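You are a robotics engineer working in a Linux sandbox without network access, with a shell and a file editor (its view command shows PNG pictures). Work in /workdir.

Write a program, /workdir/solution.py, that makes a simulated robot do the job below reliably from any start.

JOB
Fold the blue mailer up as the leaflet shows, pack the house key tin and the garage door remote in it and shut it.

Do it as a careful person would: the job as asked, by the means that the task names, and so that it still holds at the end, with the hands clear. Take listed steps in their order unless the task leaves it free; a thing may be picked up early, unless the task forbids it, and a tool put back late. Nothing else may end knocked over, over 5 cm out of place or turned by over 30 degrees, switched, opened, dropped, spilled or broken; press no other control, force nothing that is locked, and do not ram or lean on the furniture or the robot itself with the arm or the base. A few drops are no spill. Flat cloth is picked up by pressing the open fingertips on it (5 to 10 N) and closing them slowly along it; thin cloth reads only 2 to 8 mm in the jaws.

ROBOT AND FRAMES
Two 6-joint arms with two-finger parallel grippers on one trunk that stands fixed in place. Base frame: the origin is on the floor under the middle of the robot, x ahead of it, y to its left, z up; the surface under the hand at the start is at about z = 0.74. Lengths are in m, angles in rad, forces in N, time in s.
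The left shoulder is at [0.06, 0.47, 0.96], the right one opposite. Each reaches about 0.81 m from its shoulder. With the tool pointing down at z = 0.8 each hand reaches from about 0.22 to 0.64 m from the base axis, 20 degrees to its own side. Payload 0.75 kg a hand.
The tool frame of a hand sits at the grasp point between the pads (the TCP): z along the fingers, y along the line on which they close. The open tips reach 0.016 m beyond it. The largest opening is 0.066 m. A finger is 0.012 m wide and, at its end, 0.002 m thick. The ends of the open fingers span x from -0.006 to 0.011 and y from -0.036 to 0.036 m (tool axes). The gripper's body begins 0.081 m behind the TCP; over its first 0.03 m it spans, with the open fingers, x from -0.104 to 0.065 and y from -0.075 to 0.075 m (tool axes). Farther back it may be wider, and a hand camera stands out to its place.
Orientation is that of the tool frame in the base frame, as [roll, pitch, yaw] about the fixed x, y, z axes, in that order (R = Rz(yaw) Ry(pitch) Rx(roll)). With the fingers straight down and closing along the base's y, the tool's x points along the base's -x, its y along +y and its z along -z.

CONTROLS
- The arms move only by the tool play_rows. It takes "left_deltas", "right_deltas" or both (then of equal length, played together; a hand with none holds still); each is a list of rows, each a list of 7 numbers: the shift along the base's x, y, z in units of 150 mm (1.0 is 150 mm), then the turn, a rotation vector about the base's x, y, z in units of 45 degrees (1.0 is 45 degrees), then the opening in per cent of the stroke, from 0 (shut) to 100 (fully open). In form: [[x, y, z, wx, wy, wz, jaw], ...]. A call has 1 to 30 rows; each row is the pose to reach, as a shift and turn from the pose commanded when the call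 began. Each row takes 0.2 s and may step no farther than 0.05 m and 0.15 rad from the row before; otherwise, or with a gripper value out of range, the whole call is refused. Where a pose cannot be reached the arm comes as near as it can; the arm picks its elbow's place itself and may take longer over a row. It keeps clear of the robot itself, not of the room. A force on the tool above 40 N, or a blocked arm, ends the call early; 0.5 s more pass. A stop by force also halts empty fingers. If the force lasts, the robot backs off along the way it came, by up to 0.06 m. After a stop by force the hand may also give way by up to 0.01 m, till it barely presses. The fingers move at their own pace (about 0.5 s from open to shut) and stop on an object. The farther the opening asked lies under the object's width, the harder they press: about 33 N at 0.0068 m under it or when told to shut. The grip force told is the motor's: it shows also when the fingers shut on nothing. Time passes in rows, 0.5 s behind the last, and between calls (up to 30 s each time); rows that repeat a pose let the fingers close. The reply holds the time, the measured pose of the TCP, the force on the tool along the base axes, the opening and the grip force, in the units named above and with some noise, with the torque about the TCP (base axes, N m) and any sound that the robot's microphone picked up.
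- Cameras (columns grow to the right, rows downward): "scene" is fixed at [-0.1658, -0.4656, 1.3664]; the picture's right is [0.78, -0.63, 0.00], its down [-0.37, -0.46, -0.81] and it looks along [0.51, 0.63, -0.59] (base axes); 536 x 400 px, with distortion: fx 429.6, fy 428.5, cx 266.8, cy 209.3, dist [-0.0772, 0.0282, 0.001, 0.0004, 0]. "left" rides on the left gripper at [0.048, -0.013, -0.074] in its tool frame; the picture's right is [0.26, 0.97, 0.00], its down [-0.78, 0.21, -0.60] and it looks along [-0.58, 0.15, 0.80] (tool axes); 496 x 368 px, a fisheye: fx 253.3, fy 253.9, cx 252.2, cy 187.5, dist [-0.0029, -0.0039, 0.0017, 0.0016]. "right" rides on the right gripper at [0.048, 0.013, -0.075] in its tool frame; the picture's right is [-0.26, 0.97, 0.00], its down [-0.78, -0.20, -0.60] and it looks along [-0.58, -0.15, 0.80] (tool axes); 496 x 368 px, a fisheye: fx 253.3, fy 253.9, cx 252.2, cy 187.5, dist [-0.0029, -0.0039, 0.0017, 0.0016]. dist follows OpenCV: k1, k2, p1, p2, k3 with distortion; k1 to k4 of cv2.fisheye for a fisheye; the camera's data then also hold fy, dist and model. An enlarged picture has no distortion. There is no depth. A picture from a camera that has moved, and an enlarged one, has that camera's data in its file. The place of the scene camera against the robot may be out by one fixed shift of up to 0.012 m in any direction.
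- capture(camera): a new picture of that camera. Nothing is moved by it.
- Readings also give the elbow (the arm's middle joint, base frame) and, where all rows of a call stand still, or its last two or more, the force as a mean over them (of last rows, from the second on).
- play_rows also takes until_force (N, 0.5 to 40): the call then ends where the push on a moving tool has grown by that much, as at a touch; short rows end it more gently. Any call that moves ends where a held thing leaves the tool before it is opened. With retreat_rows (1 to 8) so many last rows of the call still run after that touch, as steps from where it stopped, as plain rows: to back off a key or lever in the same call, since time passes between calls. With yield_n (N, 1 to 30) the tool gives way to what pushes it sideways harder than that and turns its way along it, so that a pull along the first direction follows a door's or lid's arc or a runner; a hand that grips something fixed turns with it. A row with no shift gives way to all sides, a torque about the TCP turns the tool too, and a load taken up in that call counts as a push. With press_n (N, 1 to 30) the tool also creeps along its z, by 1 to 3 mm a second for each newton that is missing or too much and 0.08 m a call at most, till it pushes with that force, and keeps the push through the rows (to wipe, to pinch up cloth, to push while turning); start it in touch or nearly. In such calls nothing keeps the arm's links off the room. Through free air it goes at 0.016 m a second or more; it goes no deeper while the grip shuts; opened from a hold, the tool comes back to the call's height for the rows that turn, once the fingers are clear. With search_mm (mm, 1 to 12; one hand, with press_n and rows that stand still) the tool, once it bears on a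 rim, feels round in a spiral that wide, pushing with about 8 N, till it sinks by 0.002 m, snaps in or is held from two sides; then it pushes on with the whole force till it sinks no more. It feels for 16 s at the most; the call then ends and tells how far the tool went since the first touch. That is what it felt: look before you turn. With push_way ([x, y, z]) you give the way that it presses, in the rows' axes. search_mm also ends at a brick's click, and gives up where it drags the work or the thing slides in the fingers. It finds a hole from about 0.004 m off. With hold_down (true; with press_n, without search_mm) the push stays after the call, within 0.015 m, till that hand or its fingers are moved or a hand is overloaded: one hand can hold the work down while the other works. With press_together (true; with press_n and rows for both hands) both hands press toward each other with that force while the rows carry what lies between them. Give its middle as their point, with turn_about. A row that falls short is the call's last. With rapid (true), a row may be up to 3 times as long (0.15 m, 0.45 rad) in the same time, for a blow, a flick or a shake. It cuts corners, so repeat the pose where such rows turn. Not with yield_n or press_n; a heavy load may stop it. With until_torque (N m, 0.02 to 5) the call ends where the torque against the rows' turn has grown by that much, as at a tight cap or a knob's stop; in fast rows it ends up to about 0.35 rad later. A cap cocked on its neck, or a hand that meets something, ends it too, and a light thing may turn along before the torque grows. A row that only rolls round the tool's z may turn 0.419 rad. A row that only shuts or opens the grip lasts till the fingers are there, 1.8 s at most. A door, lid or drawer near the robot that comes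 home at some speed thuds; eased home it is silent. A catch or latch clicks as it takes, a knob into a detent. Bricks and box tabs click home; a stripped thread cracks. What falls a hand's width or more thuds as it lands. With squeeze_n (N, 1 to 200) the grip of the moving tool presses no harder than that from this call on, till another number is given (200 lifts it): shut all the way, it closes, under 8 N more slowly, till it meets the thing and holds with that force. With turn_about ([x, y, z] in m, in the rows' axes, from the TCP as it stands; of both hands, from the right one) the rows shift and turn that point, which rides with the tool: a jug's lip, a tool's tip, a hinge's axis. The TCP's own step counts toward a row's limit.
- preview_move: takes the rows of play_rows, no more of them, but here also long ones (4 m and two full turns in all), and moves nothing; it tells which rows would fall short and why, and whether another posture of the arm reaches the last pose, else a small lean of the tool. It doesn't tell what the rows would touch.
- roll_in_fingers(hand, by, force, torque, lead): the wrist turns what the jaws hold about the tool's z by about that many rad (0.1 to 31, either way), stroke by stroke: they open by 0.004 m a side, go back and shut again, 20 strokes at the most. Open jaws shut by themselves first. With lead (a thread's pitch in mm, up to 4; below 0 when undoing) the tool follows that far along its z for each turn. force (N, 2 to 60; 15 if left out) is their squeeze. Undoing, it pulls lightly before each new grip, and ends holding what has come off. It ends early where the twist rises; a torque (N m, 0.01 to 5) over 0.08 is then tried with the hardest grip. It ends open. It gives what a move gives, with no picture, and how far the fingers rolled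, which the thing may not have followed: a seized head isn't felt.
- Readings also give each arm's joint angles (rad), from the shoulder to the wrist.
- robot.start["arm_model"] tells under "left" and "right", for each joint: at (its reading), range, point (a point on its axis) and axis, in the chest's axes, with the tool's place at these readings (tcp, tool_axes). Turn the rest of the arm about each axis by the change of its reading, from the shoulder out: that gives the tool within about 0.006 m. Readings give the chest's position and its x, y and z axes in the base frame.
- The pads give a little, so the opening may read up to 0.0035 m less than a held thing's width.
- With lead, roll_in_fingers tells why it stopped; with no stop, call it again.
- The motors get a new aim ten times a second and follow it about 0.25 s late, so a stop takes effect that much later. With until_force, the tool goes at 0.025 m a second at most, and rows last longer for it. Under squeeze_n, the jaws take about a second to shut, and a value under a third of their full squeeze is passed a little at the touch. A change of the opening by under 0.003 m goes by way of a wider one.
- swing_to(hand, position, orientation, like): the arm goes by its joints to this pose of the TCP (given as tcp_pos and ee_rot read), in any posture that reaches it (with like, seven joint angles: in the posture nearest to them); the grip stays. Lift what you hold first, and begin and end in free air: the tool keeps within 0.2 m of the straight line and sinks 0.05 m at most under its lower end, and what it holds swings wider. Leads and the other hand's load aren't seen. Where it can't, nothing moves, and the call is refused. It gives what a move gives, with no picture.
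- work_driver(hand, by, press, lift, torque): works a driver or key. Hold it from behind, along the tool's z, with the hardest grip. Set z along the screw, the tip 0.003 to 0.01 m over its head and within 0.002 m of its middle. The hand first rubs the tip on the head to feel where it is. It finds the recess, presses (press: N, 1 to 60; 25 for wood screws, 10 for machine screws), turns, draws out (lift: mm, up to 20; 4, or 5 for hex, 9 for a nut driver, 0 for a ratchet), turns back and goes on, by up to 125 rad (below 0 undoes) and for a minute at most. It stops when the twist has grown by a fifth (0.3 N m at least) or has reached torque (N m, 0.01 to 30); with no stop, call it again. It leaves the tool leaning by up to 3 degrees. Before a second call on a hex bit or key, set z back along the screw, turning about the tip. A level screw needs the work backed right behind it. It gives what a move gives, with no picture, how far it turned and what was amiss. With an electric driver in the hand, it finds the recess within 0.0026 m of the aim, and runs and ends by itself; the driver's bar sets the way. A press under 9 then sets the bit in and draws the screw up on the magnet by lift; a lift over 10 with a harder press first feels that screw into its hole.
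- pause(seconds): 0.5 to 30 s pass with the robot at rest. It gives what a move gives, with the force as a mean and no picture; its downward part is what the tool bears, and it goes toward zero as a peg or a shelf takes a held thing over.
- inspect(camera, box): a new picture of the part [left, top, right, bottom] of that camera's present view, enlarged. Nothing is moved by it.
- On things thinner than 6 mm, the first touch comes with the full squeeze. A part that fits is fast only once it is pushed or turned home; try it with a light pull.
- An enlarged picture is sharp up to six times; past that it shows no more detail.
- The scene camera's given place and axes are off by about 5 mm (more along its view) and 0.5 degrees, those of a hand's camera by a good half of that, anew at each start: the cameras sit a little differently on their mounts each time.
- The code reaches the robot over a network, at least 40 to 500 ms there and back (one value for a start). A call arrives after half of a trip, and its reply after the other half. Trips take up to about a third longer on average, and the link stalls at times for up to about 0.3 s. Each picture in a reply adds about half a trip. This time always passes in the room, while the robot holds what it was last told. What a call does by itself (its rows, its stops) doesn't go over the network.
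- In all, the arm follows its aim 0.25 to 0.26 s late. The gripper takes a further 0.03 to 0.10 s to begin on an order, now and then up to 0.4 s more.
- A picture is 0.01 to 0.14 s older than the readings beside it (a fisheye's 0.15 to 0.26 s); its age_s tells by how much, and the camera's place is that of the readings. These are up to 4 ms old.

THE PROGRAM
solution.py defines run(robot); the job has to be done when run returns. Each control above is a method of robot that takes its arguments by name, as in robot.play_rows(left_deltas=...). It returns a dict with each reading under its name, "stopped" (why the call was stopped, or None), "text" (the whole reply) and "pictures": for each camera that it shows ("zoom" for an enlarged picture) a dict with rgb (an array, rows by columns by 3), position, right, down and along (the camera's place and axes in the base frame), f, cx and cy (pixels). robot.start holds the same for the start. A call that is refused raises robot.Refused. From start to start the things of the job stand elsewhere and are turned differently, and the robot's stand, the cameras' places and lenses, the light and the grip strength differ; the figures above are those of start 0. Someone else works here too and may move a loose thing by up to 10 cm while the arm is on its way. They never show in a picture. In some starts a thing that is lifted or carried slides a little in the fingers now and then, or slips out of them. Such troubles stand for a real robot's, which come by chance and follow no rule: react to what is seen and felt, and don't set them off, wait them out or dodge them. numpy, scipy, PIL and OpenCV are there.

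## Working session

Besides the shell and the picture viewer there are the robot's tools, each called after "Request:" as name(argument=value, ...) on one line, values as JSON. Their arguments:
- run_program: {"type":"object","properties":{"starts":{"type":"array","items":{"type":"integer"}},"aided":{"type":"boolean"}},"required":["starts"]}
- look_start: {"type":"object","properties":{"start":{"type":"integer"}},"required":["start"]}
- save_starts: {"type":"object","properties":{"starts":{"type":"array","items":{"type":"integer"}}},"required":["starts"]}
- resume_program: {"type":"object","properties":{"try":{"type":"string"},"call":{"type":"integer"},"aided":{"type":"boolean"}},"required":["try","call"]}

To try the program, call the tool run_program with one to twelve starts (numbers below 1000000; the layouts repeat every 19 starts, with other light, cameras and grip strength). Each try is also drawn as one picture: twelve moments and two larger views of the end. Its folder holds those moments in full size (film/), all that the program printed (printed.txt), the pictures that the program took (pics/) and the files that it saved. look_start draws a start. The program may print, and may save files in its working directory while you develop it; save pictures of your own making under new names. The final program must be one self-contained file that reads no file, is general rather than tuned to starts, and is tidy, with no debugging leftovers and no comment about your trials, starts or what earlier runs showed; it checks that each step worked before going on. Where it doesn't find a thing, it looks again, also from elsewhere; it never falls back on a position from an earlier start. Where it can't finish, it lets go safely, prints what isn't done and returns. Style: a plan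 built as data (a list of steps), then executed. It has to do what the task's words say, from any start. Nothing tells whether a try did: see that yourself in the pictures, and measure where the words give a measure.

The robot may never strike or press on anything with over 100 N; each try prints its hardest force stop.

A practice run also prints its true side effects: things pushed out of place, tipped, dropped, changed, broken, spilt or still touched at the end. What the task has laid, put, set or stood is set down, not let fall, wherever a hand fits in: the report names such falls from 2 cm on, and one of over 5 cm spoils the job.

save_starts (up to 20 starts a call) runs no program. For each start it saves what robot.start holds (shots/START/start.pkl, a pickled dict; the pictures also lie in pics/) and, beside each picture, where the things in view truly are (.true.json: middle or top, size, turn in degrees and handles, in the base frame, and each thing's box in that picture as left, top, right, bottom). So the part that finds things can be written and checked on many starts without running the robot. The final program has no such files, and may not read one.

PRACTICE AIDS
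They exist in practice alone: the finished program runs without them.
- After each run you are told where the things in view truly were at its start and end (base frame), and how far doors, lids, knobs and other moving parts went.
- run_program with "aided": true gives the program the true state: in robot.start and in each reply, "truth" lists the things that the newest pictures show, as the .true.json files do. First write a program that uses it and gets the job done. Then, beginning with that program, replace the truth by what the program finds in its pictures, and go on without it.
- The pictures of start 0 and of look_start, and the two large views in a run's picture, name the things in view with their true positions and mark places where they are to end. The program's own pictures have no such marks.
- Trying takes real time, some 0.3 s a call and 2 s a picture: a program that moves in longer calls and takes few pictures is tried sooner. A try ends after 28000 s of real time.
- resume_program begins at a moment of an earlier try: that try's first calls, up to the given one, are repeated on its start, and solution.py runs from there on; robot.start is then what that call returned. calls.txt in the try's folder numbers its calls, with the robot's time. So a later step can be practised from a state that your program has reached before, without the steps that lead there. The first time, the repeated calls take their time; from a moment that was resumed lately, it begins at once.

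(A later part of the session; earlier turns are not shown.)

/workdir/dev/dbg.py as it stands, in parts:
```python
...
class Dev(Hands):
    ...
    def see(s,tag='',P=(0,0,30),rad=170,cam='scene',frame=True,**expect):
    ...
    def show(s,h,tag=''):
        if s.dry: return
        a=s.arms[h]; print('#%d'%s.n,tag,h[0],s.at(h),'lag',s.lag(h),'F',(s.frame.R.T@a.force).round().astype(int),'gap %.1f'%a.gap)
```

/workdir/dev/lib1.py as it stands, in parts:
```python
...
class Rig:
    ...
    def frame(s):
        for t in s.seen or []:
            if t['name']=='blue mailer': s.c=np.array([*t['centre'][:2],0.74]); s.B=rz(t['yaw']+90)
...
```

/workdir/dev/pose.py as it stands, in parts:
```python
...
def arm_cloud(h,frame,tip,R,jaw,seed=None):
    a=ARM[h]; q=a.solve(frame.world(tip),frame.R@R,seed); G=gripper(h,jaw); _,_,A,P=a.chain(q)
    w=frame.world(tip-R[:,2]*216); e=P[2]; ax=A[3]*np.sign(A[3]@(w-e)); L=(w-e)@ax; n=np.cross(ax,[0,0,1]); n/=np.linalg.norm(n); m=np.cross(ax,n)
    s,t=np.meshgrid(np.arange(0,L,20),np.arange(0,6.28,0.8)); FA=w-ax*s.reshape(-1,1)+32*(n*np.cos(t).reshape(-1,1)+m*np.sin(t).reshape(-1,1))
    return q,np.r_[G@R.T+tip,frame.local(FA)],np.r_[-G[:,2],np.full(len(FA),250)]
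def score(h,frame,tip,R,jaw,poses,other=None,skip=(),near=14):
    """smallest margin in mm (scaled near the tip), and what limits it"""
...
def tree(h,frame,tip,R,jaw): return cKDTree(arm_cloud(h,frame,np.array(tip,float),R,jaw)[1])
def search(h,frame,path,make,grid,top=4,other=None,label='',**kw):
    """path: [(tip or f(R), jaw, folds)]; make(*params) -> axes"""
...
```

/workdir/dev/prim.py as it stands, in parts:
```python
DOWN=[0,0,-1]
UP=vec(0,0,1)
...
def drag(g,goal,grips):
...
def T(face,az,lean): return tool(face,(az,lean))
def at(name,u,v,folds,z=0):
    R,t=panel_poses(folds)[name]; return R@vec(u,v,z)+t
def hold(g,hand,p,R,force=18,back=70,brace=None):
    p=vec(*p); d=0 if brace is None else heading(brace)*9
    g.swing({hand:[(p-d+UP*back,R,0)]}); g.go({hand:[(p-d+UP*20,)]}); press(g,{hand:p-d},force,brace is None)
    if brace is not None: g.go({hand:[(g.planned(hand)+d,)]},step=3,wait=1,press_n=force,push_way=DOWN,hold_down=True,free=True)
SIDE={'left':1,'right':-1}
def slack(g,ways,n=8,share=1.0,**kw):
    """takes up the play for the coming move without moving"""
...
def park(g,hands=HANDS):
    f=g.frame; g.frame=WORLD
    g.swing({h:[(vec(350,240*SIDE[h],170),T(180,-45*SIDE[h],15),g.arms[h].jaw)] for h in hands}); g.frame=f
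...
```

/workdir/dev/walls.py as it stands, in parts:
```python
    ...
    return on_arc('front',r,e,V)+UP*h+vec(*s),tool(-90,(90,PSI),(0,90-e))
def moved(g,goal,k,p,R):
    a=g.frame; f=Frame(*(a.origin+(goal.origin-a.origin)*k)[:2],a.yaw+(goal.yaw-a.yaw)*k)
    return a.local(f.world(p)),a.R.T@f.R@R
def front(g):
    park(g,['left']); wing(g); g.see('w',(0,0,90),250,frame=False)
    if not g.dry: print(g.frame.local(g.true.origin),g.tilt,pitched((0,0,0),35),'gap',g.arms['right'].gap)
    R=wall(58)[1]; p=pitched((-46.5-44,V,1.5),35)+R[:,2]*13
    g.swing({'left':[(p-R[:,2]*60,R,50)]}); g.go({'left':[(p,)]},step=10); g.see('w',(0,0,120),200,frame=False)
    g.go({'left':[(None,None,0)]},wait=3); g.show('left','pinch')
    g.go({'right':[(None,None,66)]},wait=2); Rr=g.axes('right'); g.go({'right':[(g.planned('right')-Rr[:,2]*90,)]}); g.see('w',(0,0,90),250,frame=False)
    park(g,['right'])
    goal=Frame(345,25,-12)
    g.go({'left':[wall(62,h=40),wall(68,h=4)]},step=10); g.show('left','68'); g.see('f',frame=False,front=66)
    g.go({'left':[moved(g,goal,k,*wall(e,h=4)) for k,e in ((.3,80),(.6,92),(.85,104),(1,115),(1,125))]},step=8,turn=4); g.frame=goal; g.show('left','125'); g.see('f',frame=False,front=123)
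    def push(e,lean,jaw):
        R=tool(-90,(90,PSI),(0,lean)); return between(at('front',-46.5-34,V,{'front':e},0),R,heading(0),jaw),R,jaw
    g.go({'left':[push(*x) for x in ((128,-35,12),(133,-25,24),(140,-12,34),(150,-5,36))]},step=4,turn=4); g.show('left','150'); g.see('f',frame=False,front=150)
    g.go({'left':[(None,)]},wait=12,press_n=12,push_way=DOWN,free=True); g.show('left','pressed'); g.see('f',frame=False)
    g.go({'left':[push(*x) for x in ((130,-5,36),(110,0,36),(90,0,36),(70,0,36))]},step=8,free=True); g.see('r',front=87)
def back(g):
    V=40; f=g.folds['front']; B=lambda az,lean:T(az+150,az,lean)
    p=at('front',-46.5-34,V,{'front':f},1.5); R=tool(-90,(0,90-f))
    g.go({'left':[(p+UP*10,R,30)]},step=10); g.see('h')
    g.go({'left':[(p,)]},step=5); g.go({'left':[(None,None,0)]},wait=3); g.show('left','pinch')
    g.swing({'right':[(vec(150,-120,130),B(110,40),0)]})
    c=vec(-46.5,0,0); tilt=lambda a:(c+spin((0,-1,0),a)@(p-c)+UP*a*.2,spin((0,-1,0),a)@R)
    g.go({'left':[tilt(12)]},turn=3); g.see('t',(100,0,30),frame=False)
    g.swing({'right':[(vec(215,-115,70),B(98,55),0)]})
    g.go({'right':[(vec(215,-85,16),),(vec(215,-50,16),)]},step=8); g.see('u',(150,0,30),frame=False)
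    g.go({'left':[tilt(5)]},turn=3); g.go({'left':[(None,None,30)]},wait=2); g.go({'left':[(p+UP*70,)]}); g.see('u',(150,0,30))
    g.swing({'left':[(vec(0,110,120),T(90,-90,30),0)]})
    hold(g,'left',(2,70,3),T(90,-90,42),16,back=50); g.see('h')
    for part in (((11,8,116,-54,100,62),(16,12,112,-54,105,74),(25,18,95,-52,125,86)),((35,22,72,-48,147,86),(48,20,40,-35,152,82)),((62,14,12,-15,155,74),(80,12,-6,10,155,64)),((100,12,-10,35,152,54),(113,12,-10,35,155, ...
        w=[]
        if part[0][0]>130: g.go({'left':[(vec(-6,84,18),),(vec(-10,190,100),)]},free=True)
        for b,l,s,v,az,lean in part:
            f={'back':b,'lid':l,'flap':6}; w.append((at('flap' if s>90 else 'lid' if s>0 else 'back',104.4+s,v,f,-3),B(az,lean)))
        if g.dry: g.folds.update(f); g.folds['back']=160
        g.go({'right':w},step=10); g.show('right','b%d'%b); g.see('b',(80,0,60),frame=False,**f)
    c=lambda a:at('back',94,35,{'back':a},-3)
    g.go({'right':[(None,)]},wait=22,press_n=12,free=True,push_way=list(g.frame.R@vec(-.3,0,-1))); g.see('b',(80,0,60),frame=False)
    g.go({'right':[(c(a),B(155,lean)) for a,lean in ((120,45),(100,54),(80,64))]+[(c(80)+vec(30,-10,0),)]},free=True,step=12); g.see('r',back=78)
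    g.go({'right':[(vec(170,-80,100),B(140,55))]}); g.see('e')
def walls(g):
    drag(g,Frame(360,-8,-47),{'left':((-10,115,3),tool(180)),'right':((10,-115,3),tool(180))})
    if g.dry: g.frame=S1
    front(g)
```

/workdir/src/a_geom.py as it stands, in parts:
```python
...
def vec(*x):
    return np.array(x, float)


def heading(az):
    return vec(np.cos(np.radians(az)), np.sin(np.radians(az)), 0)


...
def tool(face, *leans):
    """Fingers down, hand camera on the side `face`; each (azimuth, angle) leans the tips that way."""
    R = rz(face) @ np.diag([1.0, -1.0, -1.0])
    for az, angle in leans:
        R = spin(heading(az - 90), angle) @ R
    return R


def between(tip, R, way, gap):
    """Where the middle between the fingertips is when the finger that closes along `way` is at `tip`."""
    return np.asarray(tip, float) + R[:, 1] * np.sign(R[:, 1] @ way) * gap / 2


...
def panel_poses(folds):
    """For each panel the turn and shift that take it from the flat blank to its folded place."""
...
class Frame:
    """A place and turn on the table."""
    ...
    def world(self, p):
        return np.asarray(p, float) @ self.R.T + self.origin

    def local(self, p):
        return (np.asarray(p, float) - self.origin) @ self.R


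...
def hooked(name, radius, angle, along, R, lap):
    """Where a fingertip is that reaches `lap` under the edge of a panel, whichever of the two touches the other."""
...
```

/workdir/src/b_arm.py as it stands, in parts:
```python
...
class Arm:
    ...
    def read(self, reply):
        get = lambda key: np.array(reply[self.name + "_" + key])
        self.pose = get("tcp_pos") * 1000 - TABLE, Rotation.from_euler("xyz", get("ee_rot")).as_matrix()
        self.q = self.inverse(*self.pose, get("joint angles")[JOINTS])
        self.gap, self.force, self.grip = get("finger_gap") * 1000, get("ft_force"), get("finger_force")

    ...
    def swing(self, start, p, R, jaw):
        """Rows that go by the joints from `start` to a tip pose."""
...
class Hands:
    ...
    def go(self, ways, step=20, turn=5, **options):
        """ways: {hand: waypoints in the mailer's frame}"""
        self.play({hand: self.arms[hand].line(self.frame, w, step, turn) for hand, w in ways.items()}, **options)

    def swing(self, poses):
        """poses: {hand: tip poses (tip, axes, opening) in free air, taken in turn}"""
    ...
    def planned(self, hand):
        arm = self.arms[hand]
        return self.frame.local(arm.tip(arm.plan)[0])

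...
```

```bash
cd /workdir && for f in $(grep -l -E "^k[0-9]" runs/0*/printed.txt); do echo $f; grep -E "^\s+for a,k in|^\s+squeeze" $(dirname $f)/solution.py | cut -c1-260; grep -E "^(in|k[0-9]|#|TR)" $f | cut -c1-110 | head -14; done 2>/dev/null | head -70
```

```text
runs/031_start11/printed.txt
    for a,k in (((-71,122.2,41,26,['%s front ear']),{}),((71,122.2,41,26,['%s back ear']),dict(together=8)),((0,207,124,70,['%s outer','%s top','%s inner']),dict(step=12))):
in -1.4,-1.3 F-11,8 | 0.3,0.4 F-9,3 
k0 2.4,3.0 F0,-3 | -1.8,4.2 F0,-3 0 0 sh0.0
k1 7.1,10.4 F0,-3 | 1.9,11.4 F-1,-2 0 0 sh0.0
k2 9.2,17.4 F-0,-3 | 5.3,20.2 F-0,-3 0 0 sh0.0
k3 15.2,25.1 F-1,-3 | 11.3,27.6 F-0,-3 0 0 sh0.0
#15 05r  @369,52,-8
in -2.4,-3.3 F-11,8 | 0.7,2.0 F-15,11 
k0 8.6,-2.7 F-1,-2 | 6.3,4.3 F-1,-1 0 0 sh-12.0
k1 22.0,0.9 F-1,-1 | 21.9,17.1 F-3,-1 0 0 sh-20.0
k2 34.3,6.4 F-0,-3 | 37.3,30.6 F-4,1 0 0 sh-20.0
k3 46.7,11.1 F-0,-3 | 50.8,38.9 F-4,1 0 0 sh-20.0
#30 10r  @370,34,-10
in 5.3,-1.1 F-0,1 | 5.1,5.3 F-2,2 
k0 7.6,10.8 F0,-2 | 3.2,12.6 F-0,-3 0/0/0 -0/0/0 sh-8.0
runs/032_start11/printed.txt
    for a,k in (((-71,122.2,41,26,['%s front ear']),{}),((71,122.2,41,26,['%s back ear']),dict(together=10)),((0,207,124,70,['%s outer','%s top','%s inner']),dict(step=12))):
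in 1,-2 F-15,17|1,-0 F-15,11 
k0 3,-0 F-5,-3|2,1 F-5,-4 -20 -16 sh1
k1 3,8 F-4,-4|2,8 F-5,-4 -21 -14 sh0
k2 3,13 F-7,-3|2,14 F-8,-3 -20 -15 sh1
#13 04r LFE=-4 RFE=-2 @369,53,-7 tilt 1
in -1,-4 F-10,6|0,-0 F-13,8 
k0 -0,0 F-11,-1|4,6 F-15,0 -14 -21 sh-0
k1 -1,3 F-13,-3|6,10 F-16,2 -11 -22 sh2
#24 07r LBE=-1 RBE=-4 @366,52,-7 tilt 1
in 2,-3 F-12,13|0,-0 F-15,6 
k0 4,7 F-5,-4|5,12 F-4,-3 -13/3/3 -26/6/6 sh-0
k1 5,18 F-6,-4|6,22 F-7,-2 -11/3/3 -31/9/8 sh-2
k2 8,30 F-5,-3|10,34 F-5,-4 -7/2/3 -47/15/14 sh-5
k3 19,45 F0,-3|19,48 F-0,-2 0/1/1 -8/3/2 sh-16
runs/033_start11/printed.txt
    for a,k in (((-71,122.2,41,26,['%s front ear']),dict(gap=0,lean=10,over=6)),((71,122.2,41,26,['%s back ear']),dict(gap=0,lean=0,over=5)),((0,207,124,70,['%s outer','%s top','%s inner']),dict(step=12,gap=0,lean=10,over=5))):
in -2,-2 F-11,3|1,0 F-12,10 
k0 -1,5 F-6,-2|-1,0 F-4,-4 9 0 sh1
k1 6,12 F0,-4|4,15 F-0,-3 0 -0 sh0
#11 03r  @370,53,-7
in 0,-4 F-8,12|-4,-1 F-17,10 
k0 -3,-3 F-5,-2|-2,2 F-8,-2 0 3 sh-2
k1 -3,2 F-4,-2|-2,5 F-6,-3 6 7 sh-1
k2 -1,9 F-6,-3|-0,12 F-6,-3 17 17 sh-2
k3 11,19 F-0,-3|11,25 F-1,-3 4 6 sh1
k4 22,29 F-1,-3|24,44 F-2,-0 4 6 sh1
#28 09r  @369,54,-7
in -0,-3 F-13,13|-3,-0 F-16,8 
k0 -1,4 F-7,-4|-1,9 F-8,-3 1/2/2 2/2/2 sh-1
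k1 1,17 F-7,-2|1,20 F-9,-2 0/9/9 -0/10/10 sh-1
runs/034_start11/printed.txt
    for a,k in (((-71,122.2,41,26,['%s front ear']),dict(lean=52,over=4,pn=3)),((71,122.2,41,26,['%s back ear']),dict(lean=52,over=14,pn=4)),((25,204,121,70,S),dict(step=12,lean=52,over=4,pn=3))):
in 2,-0 F-2,-0|-1,3 F-3,-0 -0 0 sh-1
k0 6,16 F1,-4|2,15 F0,-3 0 -0 sh-1
#10 03r  @370,52,-7
in 10,-2 F-6,3|14,3 F-6,7 -0 -0 sh-12
k0 16,5 F1,-2|14,4 F2,-3 1 -0 sh-17
k1 17,11 F1,-3|15,12 F2,-2 1 0 sh-17
k2 20,16 F1,-4|17,18 F1,-3 1 0 sh-17
k3 24,22 F-0,-3|19,24 F-0,-4 1 0 sh-17
k4 29,29 F-1,-3|25,32 F0,-3 1 0 sh-17
#28 10r  @363,34,-6
in 1,-2 F-7,6|-2,1 F-11,9 -0/-0/-0 0/0/-0 sh-3
k0 1,11 F-3,-4|-0,17 F-2,-3 3/3/3 4/4/4 sh-2
k1 5,24 F-3,-4|1,28 F-2,-3 6/7/6 6/7/7 sh-3
k2 8,35 F-2,-2|5,39 F-3,-4 8/9/9 10/9/9 sh-3
```

```bash
cd /workdir && cat > dev/q3.py <<'E'
S0=Frame(380,5,-8)
def arch(g,depth=21,lean=14,skew=30,pn=4,u=-84):
    W={h:heading(-s*(90+skew)) for h,s in SIDE.items()}
    R={h:tool(s*(180-skew),(-90*s,lean)) for h,s in SIDE.items()}
    P=lambda h,v,z:between(vec(u,SIDE[h]*(v+3),z),R[h],W[h],66)
    def st(tag):
        g.see('f',(-70,0,0),150,frame=False)
        if not g.dry: print(tag,'|'.join('%.0f,%.0f F%.0f,%.0f'%(*((g.at(h)-P(h,122,0))*[1,-s,1])[1:],-s*(g.frame.R.T@g.arms[h].force)[1],g.arms[h].force[2]) for h,s in SIDE.items()))
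    g.swing({h:[(P(h,132,60),R[h],66)] for h in SIDE})
    g.go({h:[(P(h,132,z),) for z in (10,5,1)] for h in SIDE},step=15)
    g.go({h:[(None,)] for h in SIDE},wait=7,press_n=pn,push_way=DOWN,free=True)
    z={h:(g.at(h)-P(h,122,0))[2] for h in SIDE}
    for d in (6,13,depth):
        g.go({h:[(P(h,122-d,(g.planned(h)-P(h,122,0))[2]),)] for h in SIDE},step=2,wait=1,press_n=pn,push_way=DOWN); st(d)
    g.go({h:[(g.planned(h)+vec(0,SIDE[h]*(depth+12),2),),(g.planned(h)+vec(0,SIDE[h]*(depth+12),50),)] for h in SIDE},free=True,step=8)
    g.see('r',(-70,0,0),150)
def run(robot):
    g=Dev(robot)
    drag(g,Frame(382,-8,-8),{'left':((0,115,3),tool(180)),'right':((0,-115,3),tool(180))})
    if g.dry: g.frame=S0
    arch(g)
E
./mk dev/prim.py dev/q3.py; python3 dev/dry.py 0
```

```text
#9 arch:449 (8 rows)  l q[ 50  28 114  23  27  -5] q5min 27 
#10 arch:452 (10 rows)  l q[ 52  29 111  22  28  -3] q5min 27 
time 27 s, 13 calls
```

```bash
cd /workdir && cat > /tmp/s3.py <<'E'
exec(open('/workdir/dev/pose.py').read())
f=Frame(382,5,-8)
def c(a,V=40,lap=11):
    R=tool(-95,(0,np.interp(a,(15,50,138),(15,15,12))),(90,np.interp(a,(70,138),(0,-18)))); jaw=np.interp(a,(15,50,100),(50,40,28))
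    return between(hooked('front',58,a,V,R,lap),R,heading(0),jaw),R,jaw
A=(12,30,60,90,120,145)
for a in A: print(a,score('left',f,*c(a),panel_poses({'front':a}),skip=('front',)),np.degrees(arm_cloud('left',f,*c(a))[0]))
oth=[tree('left',f,*c(a)) for a in A]
for hp in ((22,5),(15,-5),(10,-20),(20,-20),(10,15)):
    search('right',f,[(vec(*hp,3),0,{'front':a}) for a in A],T,[range(-180,180,30),range(60,200,15),(15,25,35)],other=oth,label=str(hp))
E
python3 /tmp/s3.py
```

```text
12 (np.float64(12.750458767772443), 'q6') [ 64.  38.  94. -19.  41. 155.]
30 (np.float64(14.368864226059856), 'q6') [ 64.  36.  94. -18.  43. 154.]
60 (np.float64(18.43161550301005), 'q6') [ 62.  35.  90. -16.  47. 150.]
90 (np.float64(25.51095318467995), 'q6') [ 58.  35.  90. -10.  43. 142.]
120 (np.float64(22.03033051554604), 'q5') [ 53.  35.  92.   0.  35. 131.]
145 (np.float64(12.834365640850486), 'q5') [ 50.  37.  91.  10.  30. 121.]
(22, 5) (90, 135, 35) 18 base@d19#0; (90, 120, 35) 13 front@d50#5; (120, 120, 35) 12 other#5; (150, 120, 35) 10 other#5
(15, -5) (90, 135, 35) 14 front@d44#5; (120, 135, 35) 13 other#5; (150, 135, 35) 11 front@d31#5; (90, 135, 25) 8 other#3
(10, -20) (90, 150, 35) 13 q2#0; (120, 150, 35) 11 front@d25#5; (150, 150, 35) 10 front@d25#5; (90, 150, 25) 8 front@d31#5
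(20, -20) (-180, 135, 35) 18 base@d19#0; (90, 135, 35) 18 base@d19#0; (90, 135, 25) 17 front@d38#5; (0, 135, 35) 17 q6#0
(10, 15) (90, 135, 35) 7 front@d38#5; (90, 120, 35) -2 front@d44#5; (150, 120, 35) -2 other#5; (90, 90, 35) -3 front@d25#5
```

```bash
cd /workdir && cat >> dev/q3.py <<'E'
    front(g)
def front(g):
    V=40
    def c(a,lap=11):
        R=tool(-95,(0,np.interp(a,(15,50,138),(18,15,12))),(90,np.interp(a,(70,138),(0,-18)))); jaw=np.interp(a,(15,50,100),(50,40,28))
        return between(hooked('front',58,a,V,R,lap),R,heading(0),jaw)+heading(0)*np.interp(a,(30,70),(7,0)),R,jaw
    park(g,['left']); hold(g,'right',(22,-5,5),T(90,135,33),13); g.see('h',(-40,0,0),130); 
    if not g.dry: print('tilt',g.tilt,g.folds['back'],g.folds['front'],g.at('right'))
    p,R,j=c(12); p=between(vec(-104-12,V,3),R,heading(0),j)
    g.swing({'left':[(p+UP*60,R,j)]}); g.go({'left':[(p+UP*15,),(p,)]},step=10); g.show('left','low'); g.see('low',cam='left')
    g.go({'left':[(p+vec(20,0,0),)]},step=4); slack(g,{'left':UP*10},6); g.show('left','under'); g.see('f',(-40,0,0),130,frame=False)
    g.go({'left':[c(a) for a in (30,45,60,75,90,105,120,138)]},step=8); g.show('left','138'); g.see('f',frame=False,front=138)
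    g.go({'left':[(None,)]},wait=22,press_n=12,free=True); g.show('left','pressed'); g.see('f',frame=False)
    g.go({'left':[c(a)[:1] for a in (120,100,80,60)]},free=True,step=12); g.see('r',front=87)
    g.go({'right':[(g.planned('right')+vec(25,-20,30),),(vec(90,-80,110),)]},free=True); g.see('e')
E
./mk dev/prim.py dev/q3.py; python3 dev/dry.py 13
```

```text
#20 front:469 (7 rows)  l q[ 68  35  99 -23  35 163] q5min 35 l.bar/stand=-5@7
#21 front:470 (6 rows)  l.bar/stand=-5@1
#24 front:472 (23 rows)  l q[ 51  35  93  11  27 122] q5min 27 l.finger/front=2@1
#25 front:473 (8 rows)  l.finger/front=2@1
time 62 s, 26 calls
```

Request:
run_program(starts=[11], aided=true)

```text
start 11: the program ran to its end; ended at 67 s after 38 calls; force stops 0; side effects: none; picture: runs/044_start11/film.png
truly, at the start (base frame, m): blue mailer middle [0.37, 0.053, 0.741], turned -97.0 degrees; house key tin middle [0.443, 0.358, 0.748], turned 157.0 degrees; blue mailer inside top [0.373, 0.052, 0.743], turned -97.0 degrees; garage door remote middle [0.381, -0.262, 0.748], turned -5.0 degrees; blue mailer right wall top middle [0.353, -0.091, 0.741], turned to -0.0 degrees (shut 90.0, open 0.0); blue mailer right outer wall middle [0.356, -0.059, 0.741], turned to -0.0 degrees (shut 90.0, open 0.0); blue mailer right inner wall middle [0.349, -0.122, 0.741], turned to -0.0 degrees (shut 90.0, open 0.0); blue mailer right front ear middle [0.284, -0.038, 0.741], turned to -0.0 degrees (shut 90.0, open 0.0); blue mailer right back ear middle [0.431, -0.055, 0.741], turned to 0.0 degrees (shut 90.0, open 0.0); blue mailer front wall middle [0.295, 0.062, 0.741], turned to 0.0 degrees (shut 90.0, open 0.0); blue mailer back wall middle [0.445, 0.044,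 0.741], turned to -0.0 degrees (shut 90.0, open 0.0); blue mailer right lid wing middle [0.507, -0.057, 0.741], turned to 0.0 degrees (shut 90.0, open 0.0); blue mailer lid middle [0.518, 0.035, 0.741], turned to -0.0 degrees (shut 90.0, open 0.0); blue mailer left front ear middle [0.308, 0.161, 0.741], turned to -0.0 degrees (shut 90.0, open 0.0); blue mailer left outer wall middle [0.383, 0.164, 0.741], turned to -0.0 degrees (shut 90.0, open 0.0); blue mailer left wall top middle [0.387, 0.197, 0.741], turned to -0.0 degrees (shut 90.0, open 0.0)
truly, at the end (base frame, m): blue mailer middle [0.392, -0.015, 0.742], turned -96.0 degrees; house key tin middle [0.443, 0.358, 0.748], turned 157.0 degrees; blue mailer inside top [0.396, -0.016, 0.743], turned -96.0 degrees; garage door remote middle [0.381, -0.262, 0.748], turned -5.0 degrees; blue mailer left front ear middle [0.328, 0.092, 0.742], turned to 0.1 degrees (shut 90.0, open 0.0); blue mailer front wall middle [0.317, -0.008, 0.742], turned to 0.1 degrees (shut 90.0, open 0.0); blue mailer left outer wall middle [0.403, 0.097, 0.742], turned to 0.0 degrees (shut 90.0, open 0.0); blue mailer right back ear middle [0.456, -0.122, 0.742], turned to 0.1 degrees (shut 90.0, open 0.0); blue mailer left wall top middle [0.406, 0.129, 0.742], turned to 0.4 degrees (shut 90.0, open 0.0); blue mailer right lid wing middle [0.531, -0.122, 0.742], turned to 0.0 degrees (shut 90.0, open 0.0); blue mailer back wall middle [0.467, -0.023, 0.742], turned to 0.0 degrees (shut 90.0, open 0.0); blue mailer right outer wall middle [0.381, -0.127, 0.742], turned to 0.0 degrees (shut 90.0, open 0.0); blue mailer lid middle [0.541, -0.03, 0.742], turned to -0.0 degrees (shut 90.0, open 0.0); blue mailer left inner wall middle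 [0.409, 0.16, 0.742], turned to -0.0 degrees (shut 90.0, open 0.0); blue mailer left back ear middle [0.475, 0.077, 0.742], turned to 0.2 degrees (shut 90.0, open 0.0); blue mailer right wall top middle [0.378, -0.159, 0.742], turned to 0.4 degrees (shut 90.0, open 0.0)
truly, parts that move: blue mailer right wall top turns from 90 (shut) to 0 (open) degrees: -0 at the start, -0 to 0.4 on the way, 0.4 at the end; blue mailer right outer wall turns from 90 (shut) to 0 (open) degrees: -0 at the start, -0 to -0 on the way, 0 at the end; blue mailer right inner wall turns from 90 (shut) to 0 (open) degrees: -0 at the start, -0 to -0 on the way, -0 at the end; blue mailer right front ear turns from 90 (shut) to 0 (open) degrees: -0 at the start, -0 to -0 on the way, 0 at the end; blue mailer right back ear turns from 90 (shut) to 0 (open) degrees: 0 at the start, 0 to 0.1 on the way, 0.1 at the end; blue mailer front wall turns from 90 (shut) to 0 (open) degrees: 0 at the start, -0.1 to 0.1 on the way, 0.1 at the end; blue mailer back wall turns from 90 (shut) to 0 (open) degrees: -0 at the start, -0 to -0 on the way, 0 at the end; blue mailer right lid wing turns from 90 (shut) to 0 (open) degrees: 0 at the start, 0 to 0 on the way, 0 at the end
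#7 01drag  @382,2,-7
#12 02f  @382,2,-7
6 7,2 F-5,7|6,4 F-3,3
#14 03f  @384,-2,-7
13 12,2 F-3,2|13,5 F-4,1
#16 04f  @384,-4,-7
21 20,3 F-2,1|20,5 F-4,1
#18 05r  @383,-5,-6
#24 06h  @386,-2,-6
tilt 0 0.0 0.0 [22.4 -3.7  3.1]
#26 low l [-94.4  39.5  10.7] lag [-2.1  1.7  0. ] F [1 0 1] gap 50.0
#27 07low  @386,-1,-6
#29 under l [-71.4  39.3  11.9] lag [0.9 1.5 1.2] F [ 1 -3 -2] gap 50.0
#30 08f  @386,-1,-6
#31 138 l [-0.7 42.  35. ] lag [-1.7  2.3 -2.2] F [ 0 -1  2] gap 27.9
#32 09f  @387,-1,-6
#33 pressed l [10.  31.4  3.5] lag [0. 0. 0.] F [-6 10 13] gap 28.1
#34 10f  @387,-1,-6
#36 11r  @387,0,-6
#38 12e  @392,-15,-6
```

```bash
cd /workdir && python3 - <<'E'
s=open('dev/q3.py').read()
i=s.index('def arch'); j=s.index('def front')
s=s[:i]+'''def arch(g,steps,skew=30,pn=6,u=-84):
    W={h:heading(-s*(90+skew)) for h,s in SIDE.items()}
    R=lambda h,lean:tool(SIDE[h]*(180-skew),(-SIDE[h]*(90+skew*1.3),lean))
    P=lambda h,v,z,lean:between(vec(u,SIDE[h]*(v+skew/10),z),R(h,lean),W[h],66)
    def st(tag,l,look=True):
        if look: g.see('f',(u,0,0),150,frame=False)
        if not g.dry: print(tag,'|'.join('%.0f,%.0f F%.0f,%.0f'%(*((g.at(h)-P(h,122,0,l))*[1,-s,1])[1:],-s*(g.frame.R.T@g.arms[h].force)[1],g.arms[h].force[2]) for h,s in SIDE.items()))
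    l=steps[0][1]
    g.swing({h:[(P(h,132,60,l),R(h,l),66)] for h in SIDE})
    g.go({h:[(P(h,132,z,l),) for z in (10,5,1)] for h in SIDE},step=15)
    g.go({h:[(None,)] for h in SIDE},wait=7,press_n=pn,push_way=DOWN,free=True); st('dn',l,False)
    z={h:(g.at(h)-P(h,122,0,l))[2] for h in SIDE}
    for d,l in steps:
        g.go({h:[(P(h,122-d,z[h],l),R(h,l))] for h in SIDE},step=2,turn=2,wait=1,press_n=pn,push_way=DOWN); st(d,l)
    g.go({h:[(g.planned(h)+vec(0,SIDE[h]*(d+12),2),),(g.planned(h)+vec(0,SIDE[h]*(d+12),50),)] for h in SIDE},free=True,step=8)
    g.see('r',(u,0,0),150)
def run(robot):
    g=Dev(robot)
    drag(g,Frame(382,-8,-8),{'left':((0,115,3),tool(180)),'right':((0,-115,3),tool(180))})
    if g.dry: g.frame=S0
    arch(g,((7,14),(14,14),(23,14)),skew=26)
    if g.dry or g.folds['left front ear']>-10: arch(g,((6,18),(11,26),(17,32),(24,37)),skew=0,u=-70)
    if g.dry or g.folds['left front ear']<-10: front(g)
'''+s[j:]
s=s.replace("(18,15,12))),(90,np.interp(a,(70,138),(0,-18)))); jaw=np.interp(a,(15,50,100),(50,40,28))","(15,15,12))),(90,np.interp(a,(70,138),(0,-18)))); jaw=np.interp(a,(15,50,100),(60,40,28))")
open('dev/q3.py','w').write(s)
E
./mk dev/prim.py dev/q3.py; python3 dev/dry.py 6
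```

```text
#16 arch:450 (8 rows)  r q[ 53  30 110  23  26  45] q5min 26 
#17 arch:453 (10 rows)  r q[ 54  32 107  21  28  48] q5min 26 
#18 arch:453 (6 rows)  l q[ 46  31 111  47  26  -1] q5min 26 r q[ 53  30 112  44  20  24] q5min 20 
#19 arch:453 (4 rows)  l q[ 44  31 113  62  26 -16] q5min 26 r q[ 52  30 115  72  18  -5] q5min 18 
#20 arch:453 (4 rows)  l q[ 43  31 114  74  28 -28] q5min 27 r q[ 51  30 117  97  19 -29] q5min 18 
#32 front:474 (23 rows)  l q[ 51  35  93  11  27 122] q5min 27 l.finger/front=2@1
#33 front:475 (8 rows)  l.finger/front=2@1
time 78 s, 34 calls
```

Request:
run_program(starts=[11], aided=true)

```text
start 11: the program ran to its end; ended at 48 s after 31 calls; force stops 0; side effects: none; picture: runs/045_start11/film.png
truly, at the start (base frame, m): blue mailer middle [0.37, 0.053, 0.741], turned -97.0 degrees; house key tin middle [0.443, 0.358, 0.748], turned 157.0 degrees; blue mailer inside top [0.373, 0.052, 0.743], turned -97.0 degrees; garage door remote middle [0.381, -0.262, 0.748], turned -5.0 degrees; blue mailer right wall top middle [0.353, -0.091, 0.741], turned to -0.0 degrees (shut 90.0, open 0.0); blue mailer right outer wall middle [0.356, -0.059, 0.741], turned to -0.0 degrees (shut 90.0, open 0.0); blue mailer right inner wall middle [0.349, -0.122, 0.741], turned to -0.0 degrees (shut 90.0, open 0.0); blue mailer right front ear middle [0.284, -0.038, 0.741], turned to -0.0 degrees (shut 90.0, open 0.0); blue mailer right back ear middle [0.431, -0.055, 0.741], turned to 0.0 degrees (shut 90.0, open 0.0); blue mailer front wall middle [0.295, 0.062, 0.741], turned to 0.0 degrees (shut 90.0, open 0.0); blue mailer back wall middle [0.445, 0.044, 0.741], turned to -0.0 degrees (shut 90.0, open 0.0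); blue mailer right lid wing middle [0.507, -0.057, 0.741], turned to 0.0 degrees (shut 90.0, open 0.0); blue mailer lid middle [0.518, 0.035, 0.741], turned to -0.0 degrees (shut 90.0, open 0.0); blue mailer left front ear middle [0.308, 0.161, 0.741], turned to -0.0 degrees (shut 90.0, open 0.0); blue mailer left outer wall middle [0.383, 0.164, 0.741], turned to -0.0 degrees (shut 90.0, open 0.0); blue mailer left wall top middle [0.387, 0.197, 0.741], turned to -0.0 degrees (shut 90.0, open 0.0)
truly, at the end (base frame, m): blue mailer middle [0.391, 0.002, 0.757], turned -99.0 degrees; house key tin middle [0.443, 0.358, 0.748], turned 157.0 degrees; blue mailer inside top [0.395, 0.001, 0.758], turned -99.0 degrees; garage door remote middle [0.381, -0.262, 0.748], turned -5.0 degrees; blue mailer right front ear middle [0.303, -0.081, 0.755], turned to -40.0 degrees (shut 90.0, open 0.0); blue mailer left front ear middle [0.334, 0.112, 0.752], turned to 1.2 degrees (shut 90.0, open 0.0); blue mailer right outer wall middle [0.373, -0.109, 0.766], turned to -1.4 degrees (shut 90.0, open 0.0); blue mailer right wall top middle [0.368, -0.141, 0.767], turned to 0.4 degrees (shut 90.0, open 0.0); blue mailer right inner wall middle [0.363, -0.172, 0.77], turned to -0.0 degrees (shut 90.0, open 0.0); blue mailer left outer wall middle [0.409, 0.113, 0.748], turned to 0.3 degrees (shut 90.0, open 0.0); blue mailer left wall top middle [0.414, 0.145, 0.745], turned to 1.1 degrees (shut 90.0, open 0.0); blue mailer front wall middle [0.317, 0.014, 0.76], turned to -0.3 degrees (shut 90.0, open 0.0); blue mailer left inner wall middle [0.42, 0.176, 0.744], turned to 1.2 degrees (shut 90.0, open 0.0); blue mailer right back ear middle [0.448, -0.108, 0.762], turned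 to 0.0 degrees (shut 90.0, open 0.0); blue mailer left back ear middle [0.48, 0.088, 0.746], turned to 1.4 degrees (shut 90.0, open 0.0); blue mailer back wall middle [0.466, -0.01, 0.754], turned to -0.1 degrees (shut 90.0, open 0.0)
truly, parts that move: blue mailer right wall top turns from 90 (shut) to 0 (open) degrees: -0 at the start, -0 to 0.4 on the way, 0.4 at the end; blue mailer right outer wall turns from 90 (shut) to 0 (open) degrees: -0 at the start, -2 to -0 on the way, -1.4 at the end; blue mailer right inner wall turns from 90 (shut) to 0 (open) degrees: -0 at the start, -0 to -0 on the way, -0 at the end; blue mailer right front ear turns from 90 (shut) to 0 (open) degrees: -0 at the start, -97.6 to -0 on the way, -40 at the end; blue mailer right back ear turns from 90 (shut) to 0 (open) degrees: 0 at the start, 0 to 0 on the way, 0 at the end; blue mailer front wall turns from 90 (shut) to 0 (open) degrees: 0 at the start, -1.5 to 0.1 on the way, -0.3 at the end; blue mailer back wall turns from 90 (shut) to 0 (open) degrees: -0 at the start, -0.2 to -0 on the way, -0.1 at the end; blue mailer right lid wing turns from 90 (shut) to 0 (open) degrees: 0 at the start, 0 to 0 on the way, 0 at the end
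#7 01drag  @383,0,-7
dn -13,-1 F0,7|-13,1 F-1,10
#12 02f  @384,1,-7
7 2,-3 F-14,16|2,0 F-17,14
#14 03f front=-2 LFE=-2 LI=2 LO=4 LT=2 RFE=-63 @382,-7,-7 tilt 10
14 12,-2 F-6,2|11,1 F-5,1
#16 04f front=-0 LBE=1 LFE=1 LI=2 LO=6 LT=3 RFE=-98 RO=-2 @382,-18,-7 tilt 12
23 23,-2 F-4,1|21,0 F-4,1
#18 05r LFE=-1 LI=1 LO=1 LT=1 RFE=-38 @383,-4,-8 tilt 5
dn -12,-2 F1,6|-12,0 F-5,14
#23 06f LFE=3 LO=3 RFE=-35 @382,-5,-8 tilt 6
6 4,-2 F-15,15|4,0 F-12,6
#25 07f LFE=5 LO=5 LT=2 RFE=-61 @386,-8,-8 tilt 10
11 7,-1 F-3,-1|11,1 F-1,-0
#27 08f LFE=-2 LO=3 RFE=-94 @388,-18,-7 tilt 11
17 20,2 F-1,3|22,3 F-1,1
#29 09f LFE=-1 LI=1 LO=1 LT=1 RFE=-85 @392,-10,-7 tilt 8
24 22,-1 F-6,13|27,2 F-12,22
#31 10r LFE=1 RFE=-40 @391,2,-9 tilt 5
```

```bash
cd /workdir
python3 - <<'E'
s=open('dev/q3.py').read(); w=open('dev/walls.py').read()
a=s[:s.index('def run')]
b=w[w.index('def back(g)'):w.index('def walls')]
b=b.replace("V=40; f=g.folds['front']; B","V=40; f=g.folds['front']; goal=Frame(365,5,-41); B")
b=b.replace("    g.swing({'right':[(vec(150,-120,130)","    g.go({'left':[moved(g,goal,k,p+UP*3,R) for k in (0,.5,1)]},step=10,turn=4); g.frame=goal; g.see('m',frame=False)\n    g.swing({'right':[(vec(150,-120,130)")
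open('dev/walls.py','w').write(a+'''def moved(g,goal,k,p,R):
    a=g.frame; f=Frame(*(a.origin+(goal.origin-a.origin)*k)[:2],a.yaw+(goal.yaw-a.yaw)*k)
    return a.local(f.world(p)),a.R.T@f.R@R
def front(g):
    V=35; R0=lambda lean,side=0:tool(-103,(-13,lean),(90,side))
    def c(a,lap=11):
        R=R0(np.interp(a,(15,50,138),(28,18,12)),np.interp(a,(70,138),(0,-15))); jaw=np.interp(a,(15,50,100),(60,40,28))
        return between(hooked('front',58,a,V,R,lap),R,heading(0),jaw)+heading(0)*np.interp(a,(30,70),(5,0)),R,jaw
    low=lambda u,z,lean:(between(vec(u,V,z),R0(lean),heading(0),60),R0(lean),60)
    g.swing({'left':[low(-110,70,12)],'right':[(vec(50,-60,100),T(90,135,33),0)]})
    g.go({'left':[low(-113,15,13),low(-113,3,14),low(-101,3,22),low(-91,3,30)]},step=6); g.show('left','under'); g.see('u',(-40,0,0),130)
    hold(g,'right',(22,-5,8),T(90,135,33),13,back=50); g.see('h',(-40,0,0),130); g.show('left','held')
    slack(g,{'left':UP*10},6)
    g.go({'left':[c(a) for a in (20,30,45,60,75,90,105,120,138)]},step=8); g.show('left','138'); g.see('f',frame=False,front=138)
    g.go({'left':[(None,)]},wait=22,press_n=12,free=True); g.show('left','pressed'); g.see('f',frame=False)
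    g.go({'left':[c(a)[:1] for a in (120,100,80,65)]},free=True,step=12); g.see('r',front=87)
    g.go({'right':[(g.planned('right')+vec(15,-15,30),),(vec(70,-70,110),)]},free=True)
'''+b+'''def walls(g):
    drag(g,Frame(382,-8,-8),{'left':((0,115,3),tool(180)),'right':((0,-115,3),tool(180))})
    if g.dry: g.frame=S0
    arch(g,((9,14),),skew=26)
    if g.dry or min(g.folds['left front ear'],g.folds['right front ear'])<-10: front(g); back(g)
''')
E
./mk dev/prim.py dev/walls.py dev/x.py; python3 dev/dry.py 10
```

```text
Traceback (most recent call last):
  File "/workdir/dev/dry.py", line 83, in <module>
    m=Mock(); M['run'](m); print('time %.0f s, %d calls'%(m.t,m.dry.n))
              ~~~~~~~~^^^
  File "/workdir/solution.py", line 503, in run
    def run(robot): walls(Dev(robot))
                    ~~~~~^^^^^^^^^^^^
  File "/workdir/solution.py", line 502, in walls
    if g.dry or min(g.folds['left front ear'],g.folds['right front ear'])<-10: front(g); back(g)
                                                                               ~~~~~^^^
  File "/workdir/solution.py", line 466, in front
    g.go({'left':[low(-113,15,13),low(-113,3,14),low(-101,3,22),low(-91,3,30)]},step=6); g.show('left','under'); g.see('u',(-40,0,0),130)
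    ~~~~^^^^^^^^^^^^^^^^^^^^^^^^^^^^^^^^^^^^^^^^^^^^^^^^^^^^^^^^^^^^^^^^^^^^^^^^^^^^^^^
  File "/workdir/solution.py", line 293, in go
    self.play({hand: self.arms[hand].line(self.frame, w, step, turn) for hand, w in ways.items()}, **options)
                     ~~~~~~~~~~~~~~~~~~~~^^^^^^^^^^^^^^^^^^^^^^^^^^^
  File "/workdir/solution.py", line 230, in line
    q = self.solve(p + (p1 - p) * k, rodrigues(w * k) @ R, q)
  File "/workdir/solution.py", line 215, in solve
    raise Trouble("the %s hand cannot reach %s (joints %s)" % (self.name, p.round(), np.degrees(q).round()))
<run_path>.Trouble: the left hand cannot reach [319.  43.  18.] (joints [ 68.  34. 104. -47.  25. 178.])
```

```bash
cd /workdir && cat > /tmp/s3.py <<'E'
exec(open('/workdir/dev/pose.py').read())
f=Frame(382,5,-8)
def path(face,side,V):
    R0=lambda lean,s=0:tool(face,(0,lean),(90,s))
    def c(a,lap=11):
        R=R0(np.interp(a,(15,50,138),(28,18,12)),np.interp(a,(40,138),(0,side))); jaw=np.interp(a,(15,50,100),(60,40,28))
        return between(hooked('front',58,a,V,R,lap),R,heading(0),jaw),R,jaw
    low=lambda u,z,lean:(between(vec(u,V,z),R0(lean),heading(0),60),R0(lean),60)
    return [(12,low(-113,3,14)),(12,low(-91,3,30))]+[(a,c(a)) for a in (45,90,120,145)]
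for face,side,V in ((90,-15,35),(90,0,35),(90,-15,50),(80,-15,35),(100,-15,35)):
    P=path(face,side,V); print(face,side,V,['%.0f %s'%score('left',f,*x,panel_poses({'front':a}),skip=('front',)) for a,x in P])
    oth=[tree('left',f,*x) for a,x in P]
    for hp in ((22,-5),(22,15)):
        search('right',f,[(vec(*hp,3),0,{'front':a}) for a,x in P],T,[range(-180,180,30),range(90,180,15),(25,35)],other=oth,label='   '+str(hp),top=3)
E
python3 /tmp/s3.py
```

```text
90 -15 35 ['12 stand', '8 stand', '23 stand', '29 q5', '24 q5', '20 q5']
   (22, -5) (90, 135, 35) 18 base@d19#0; (150, 135, 35) 13 other#5; (90, 120, 35) 13 front@d50#5
   (22, 15) (90, 120, 35) 8 other#5; (90, 135, 35) 5 other#5; (90, 120, 25) 3 other#5
90 0 35 ['12 stand', '8 stand', '23 stand', '50 q5', '55 q5', '57 q5']
   (22, -5) (150, 120, 35) 5 other#4; (150, 105, 35) 1 front@d38#5; (90, 120, 35) 0 other#5
   (22, 15) (90, 120, 35) 1 other#5; (90, 105, 35) -1 other#5; (90, 135, 35) -4 other#5
90 -15 50 ['14 stand', '10 stand', '25 stand', '26 q5', '21 q5', '17 q5']
   (22, -5) (-120, 135, 35) 18 other#5; (90, 135, 35) 18 base@d19#0; (60, 135, 35) 16 q6#0
   (22, 15) (90, 120, 35) 13 front@d50#5; (90, 135, 35) 12 q2#0; (150, 120, 35) 11 front@d88#4
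80 -15 35 ['10 stand', '7 stand', '22 stand', '30 q5', '25 q5', '21 q5']
   (22, -5) (90, 135, 35) 18 base@d19#0; (90, 120, 35) 13 front@d50#5; (150, 120, 35) 12 front@d38#5
   (22, 15) (90, 120, 35) 3 other#5; (90, 105, 35) 3 front@d50#5; (90, 135, 35) 1 other#5
100 -15 35 ['13 stand', '10 stand', '25 stand', '29 q5', '23 q5', '19 q5']
   (22, -5) (90, 135, 35) 18 base@d19#0; (120, 120, 35) 15 right front ear@d88#4; (120, 135, 35) 14 table#0
   (22, 15) (90, 120, 35) 12 other#5; (90, 135, 35) 10 other#5; (150, 120, 35) 9 other#4
```

```bash
cd /workdir && sed -i "s/V=35; R0=lambda lean,side=0:tool(-103,(-13,lean),(90,side))/V=35; R0=lambda lean,side=0:tool(90,(0,lean),(90,side))/; s/np.interp(a,(70,138),(0,-15))/np.interp(a,(40,138),(0,-15))/; s/R=tool(-90,(0,90-f))/R=tool(90,(0,90-f))/" dev/walls.py; ./mk dev/prim.py dev/walls.py dev/x.py; python3 dev/dry.py 10
```

```text
#12 front:465 (20 rows)  l.d405/r.bar=-1@7 l.d405/r.cube=-4@9
#20 front:470 (23 rows)  l.finger/front=2@1
#21 front:471 (7 rows)  l.finger/front=2@1
#25 back:477 (4 rows)  l.finger/front=2@1
#26 back:478 (11 rows)  l.finger/front=2@3
#29 back:481 (4 rows)  l.finger/front=2@3
#32 back:484 (3 rows)  l.finger/front=2@3
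#44 back:489 (9 rows)  l.finger/LW=2@3 l.bar/LW=-1@1 l.wrist/LW=-1@1
#47 back:496 (11 rows)  r.finger/back=4@1
time 109 s, 48 calls
```

```bash
cd /workdir && sed -i "s/g.swing({'left':\[low(-110,70,12)\],'right':\[(vec(50,-60,100),T(90,135,33),0)\]})/rise(g,HANDS,40); g.swing({'right':[(vec(50,-90,100),T(90,135,33),0)]}); g.swing({'left':[low(-110,70,12)]})/" dev/walls.py; ./mk dev/prim.py dev/walls.py dev/x.py; python3 dev/dry.py 10 | grep -v "finger/front=2"
```

```text
#46 back:489 (9 rows)  l.finger/LW=2@3 l.bar/LW=-1@1 l.wrist/LW=-1@1
#49 back:496 (11 rows)  r.finger/back=4@1
time 113 s, 50 calls
```

Request:
run_program(starts=[11], aided=true)

```text
start 11: the program ran to its end; ended at 25 s after 14 calls; force stops 0; side effects: none; picture: runs/046_start11/film.png
truly, at the start (base frame, m): blue mailer middle [0.37, 0.053, 0.741], turned -97.0 degrees; house key tin middle [0.443, 0.358, 0.748], turned 157.0 degrees; blue mailer inside top [0.373, 0.052, 0.743], turned -97.0 degrees; garage door remote middle [0.381, -0.262, 0.748], turned -5.0 degrees; blue mailer right wall top middle [0.353, -0.091, 0.741], turned to -0.0 degrees (shut 90.0, open 0.0); blue mailer right outer wall middle [0.356, -0.059, 0.741], turned to -0.0 degrees (shut 90.0, open 0.0); blue mailer right inner wall middle [0.349, -0.122, 0.741], turned to -0.0 degrees (shut 90.0, open 0.0); blue mailer right front ear middle [0.284, -0.038, 0.741], turned to -0.0 degrees (shut 90.0, open 0.0); blue mailer right back ear middle [0.431, -0.055, 0.741], turned to 0.0 degrees (shut 90.0, open 0.0); blue mailer front wall middle [0.295, 0.062, 0.741], turned to 0.0 degrees (shut 90.0, open 0.0); blue mailer back wall middle [0.445, 0.044, 0.741], turned to -0.0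 degrees (shut 90.0, open 0.0); blue mailer right lid wing middle [0.507, -0.057, 0.741], turned to 0.0 degrees (shut 90.0, open 0.0); blue mailer lid middle [0.518, 0.035, 0.741], turned to -0.0 degrees (shut 90.0, open 0.0); blue mailer left front ear middle [0.308, 0.161, 0.741], turned to -0.0 degrees (shut 90.0, open 0.0); blue mailer left outer wall middle [0.383, 0.164, 0.741], turned to -0.0 degrees (shut 90.0, open 0.0); blue mailer left wall top middle [0.387, 0.197, 0.741], turned to -0.0 degrees (shut 90.0, open 0.0)
truly, at the end (base frame, m): blue mailer middle [0.384, 0.002, 0.742], turned -97.0 degrees; house key tin middle [0.443, 0.358, 0.748], turned 157.0 degrees; blue mailer inside top [0.388, 0.002, 0.743], turned -97.0 degrees; garage door remote middle [0.381, -0.262, 0.748], turned -5.0 degrees; blue mailer left front ear middle [0.324, 0.111, 0.742], turned to -0.0 degrees (shut 90.0, open 0.0); blue mailer right front ear middle [0.298, -0.087, 0.742], turned to -0.0 degrees (shut 90.0, open 0.0); blue mailer left outer wall middle [0.399, 0.114, 0.742], turned to 0.0 degrees (shut 90.0, open 0.0); blue mailer left wall top middle [0.403, 0.146, 0.742], turned to 0.5 degrees (shut 90.0, open 0.0); blue mailer right outer wall middle [0.37, -0.11, 0.742], turned to 0.0 degrees (shut 90.0, open 0.0); blue mailer right wall top middle [0.365, -0.142, 0.742], turned to 0.4 degrees (shut 90.0, open 0.0); blue mailer left inner wall middle [0.407, 0.177, 0.742], turned to -0.0 degrees (shut 90.0, open 0.0); blue mailer front wall middle [0.31, 0.012, 0.742], turned to -0.1 degrees (shut 90.0, open 0.0); blue mailer right inner wall middle [0.361, -0.173, 0.742], turned to -0.0 degrees (shut 90.0, open 0.0); blue mailer left back ear middle [0.471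, 0.092, 0.742], turned to 0.1 degrees (shut 90.0, open 0.0); blue mailer right back ear middle [0.445, -0.107, 0.742], turned to 0.1 degrees (shut 90.0, open 0.0); blue mailer back wall middle [0.459, -0.008, 0.742], turned to 0.0 degrees (shut 90.0, open 0.0)
truly, parts that move: blue mailer right wall top turns from 90 (shut) to 0 (open) degrees: -0 at the start, -0 to 0.4 on the way, 0.4 at the end; blue mailer right outer wall turns from 90 (shut) to 0 (open) degrees: -0 at the start, -0.1 to -0 on the way, 0 at the end; blue mailer right inner wall turns from 90 (shut) to 0 (open) degrees: -0 at the start, -0 to -0 on the way, -0 at the end; blue mailer right front ear turns from 90 (shut) to 0 (open) degrees: -0 at the start, -0.2 to 0.1 on the way, -0 at the end; blue mailer right back ear turns from 90 (shut) to 0 (open) degrees: 0 at the start, 0 to 0.1 on the way, 0.1 at the end; blue mailer front wall turns from 90 (shut) to 0 (open) degrees: 0 at the start, -0.1 to 0.1 on the way, -0.1 at the end; blue mailer back wall turns from 90 (shut) to 0 (open) degrees: -0 at the start, -0 to -0 on the way, 0 at the end; blue mailer right lid wing turns from 90 (shut) to 0 (open) degrees: 0 at the start, 0 to 0 on the way, 0 at the end
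#7 01drag  @383,2,-7
dn -11,-1 F-1,8|-13,1 F-1,10
#12 02f  @384,2,-7
9 2,-2 F-13,14|2,0 F-19,15
#14 03r  @384,2,-7
```

```bash
cd /workdir && python3 - <<'E'
s=open('dev/walls.py').read()
s=s.replace("press_n=pn,push_way=DOWN); st(d,l)","press_n=pn,push_way=DOWN); st(d,l,False)\n        if sum((P(h,122,0,l)-g.at(h))[1]*s for h,s in SIDE.items())>15: break")
s=s.replace("arch(g,((9,14),),skew=26)","arch(g,[(d,14) for d in (9,12,15,18,21,24)],skew=26)")
open('dev/walls.py','w').write(s)
E
./mk dev/prim.py dev/walls.py dev/x.py; python3 dev/dry.py 100
```

```text
time 113 s, 50 calls
```

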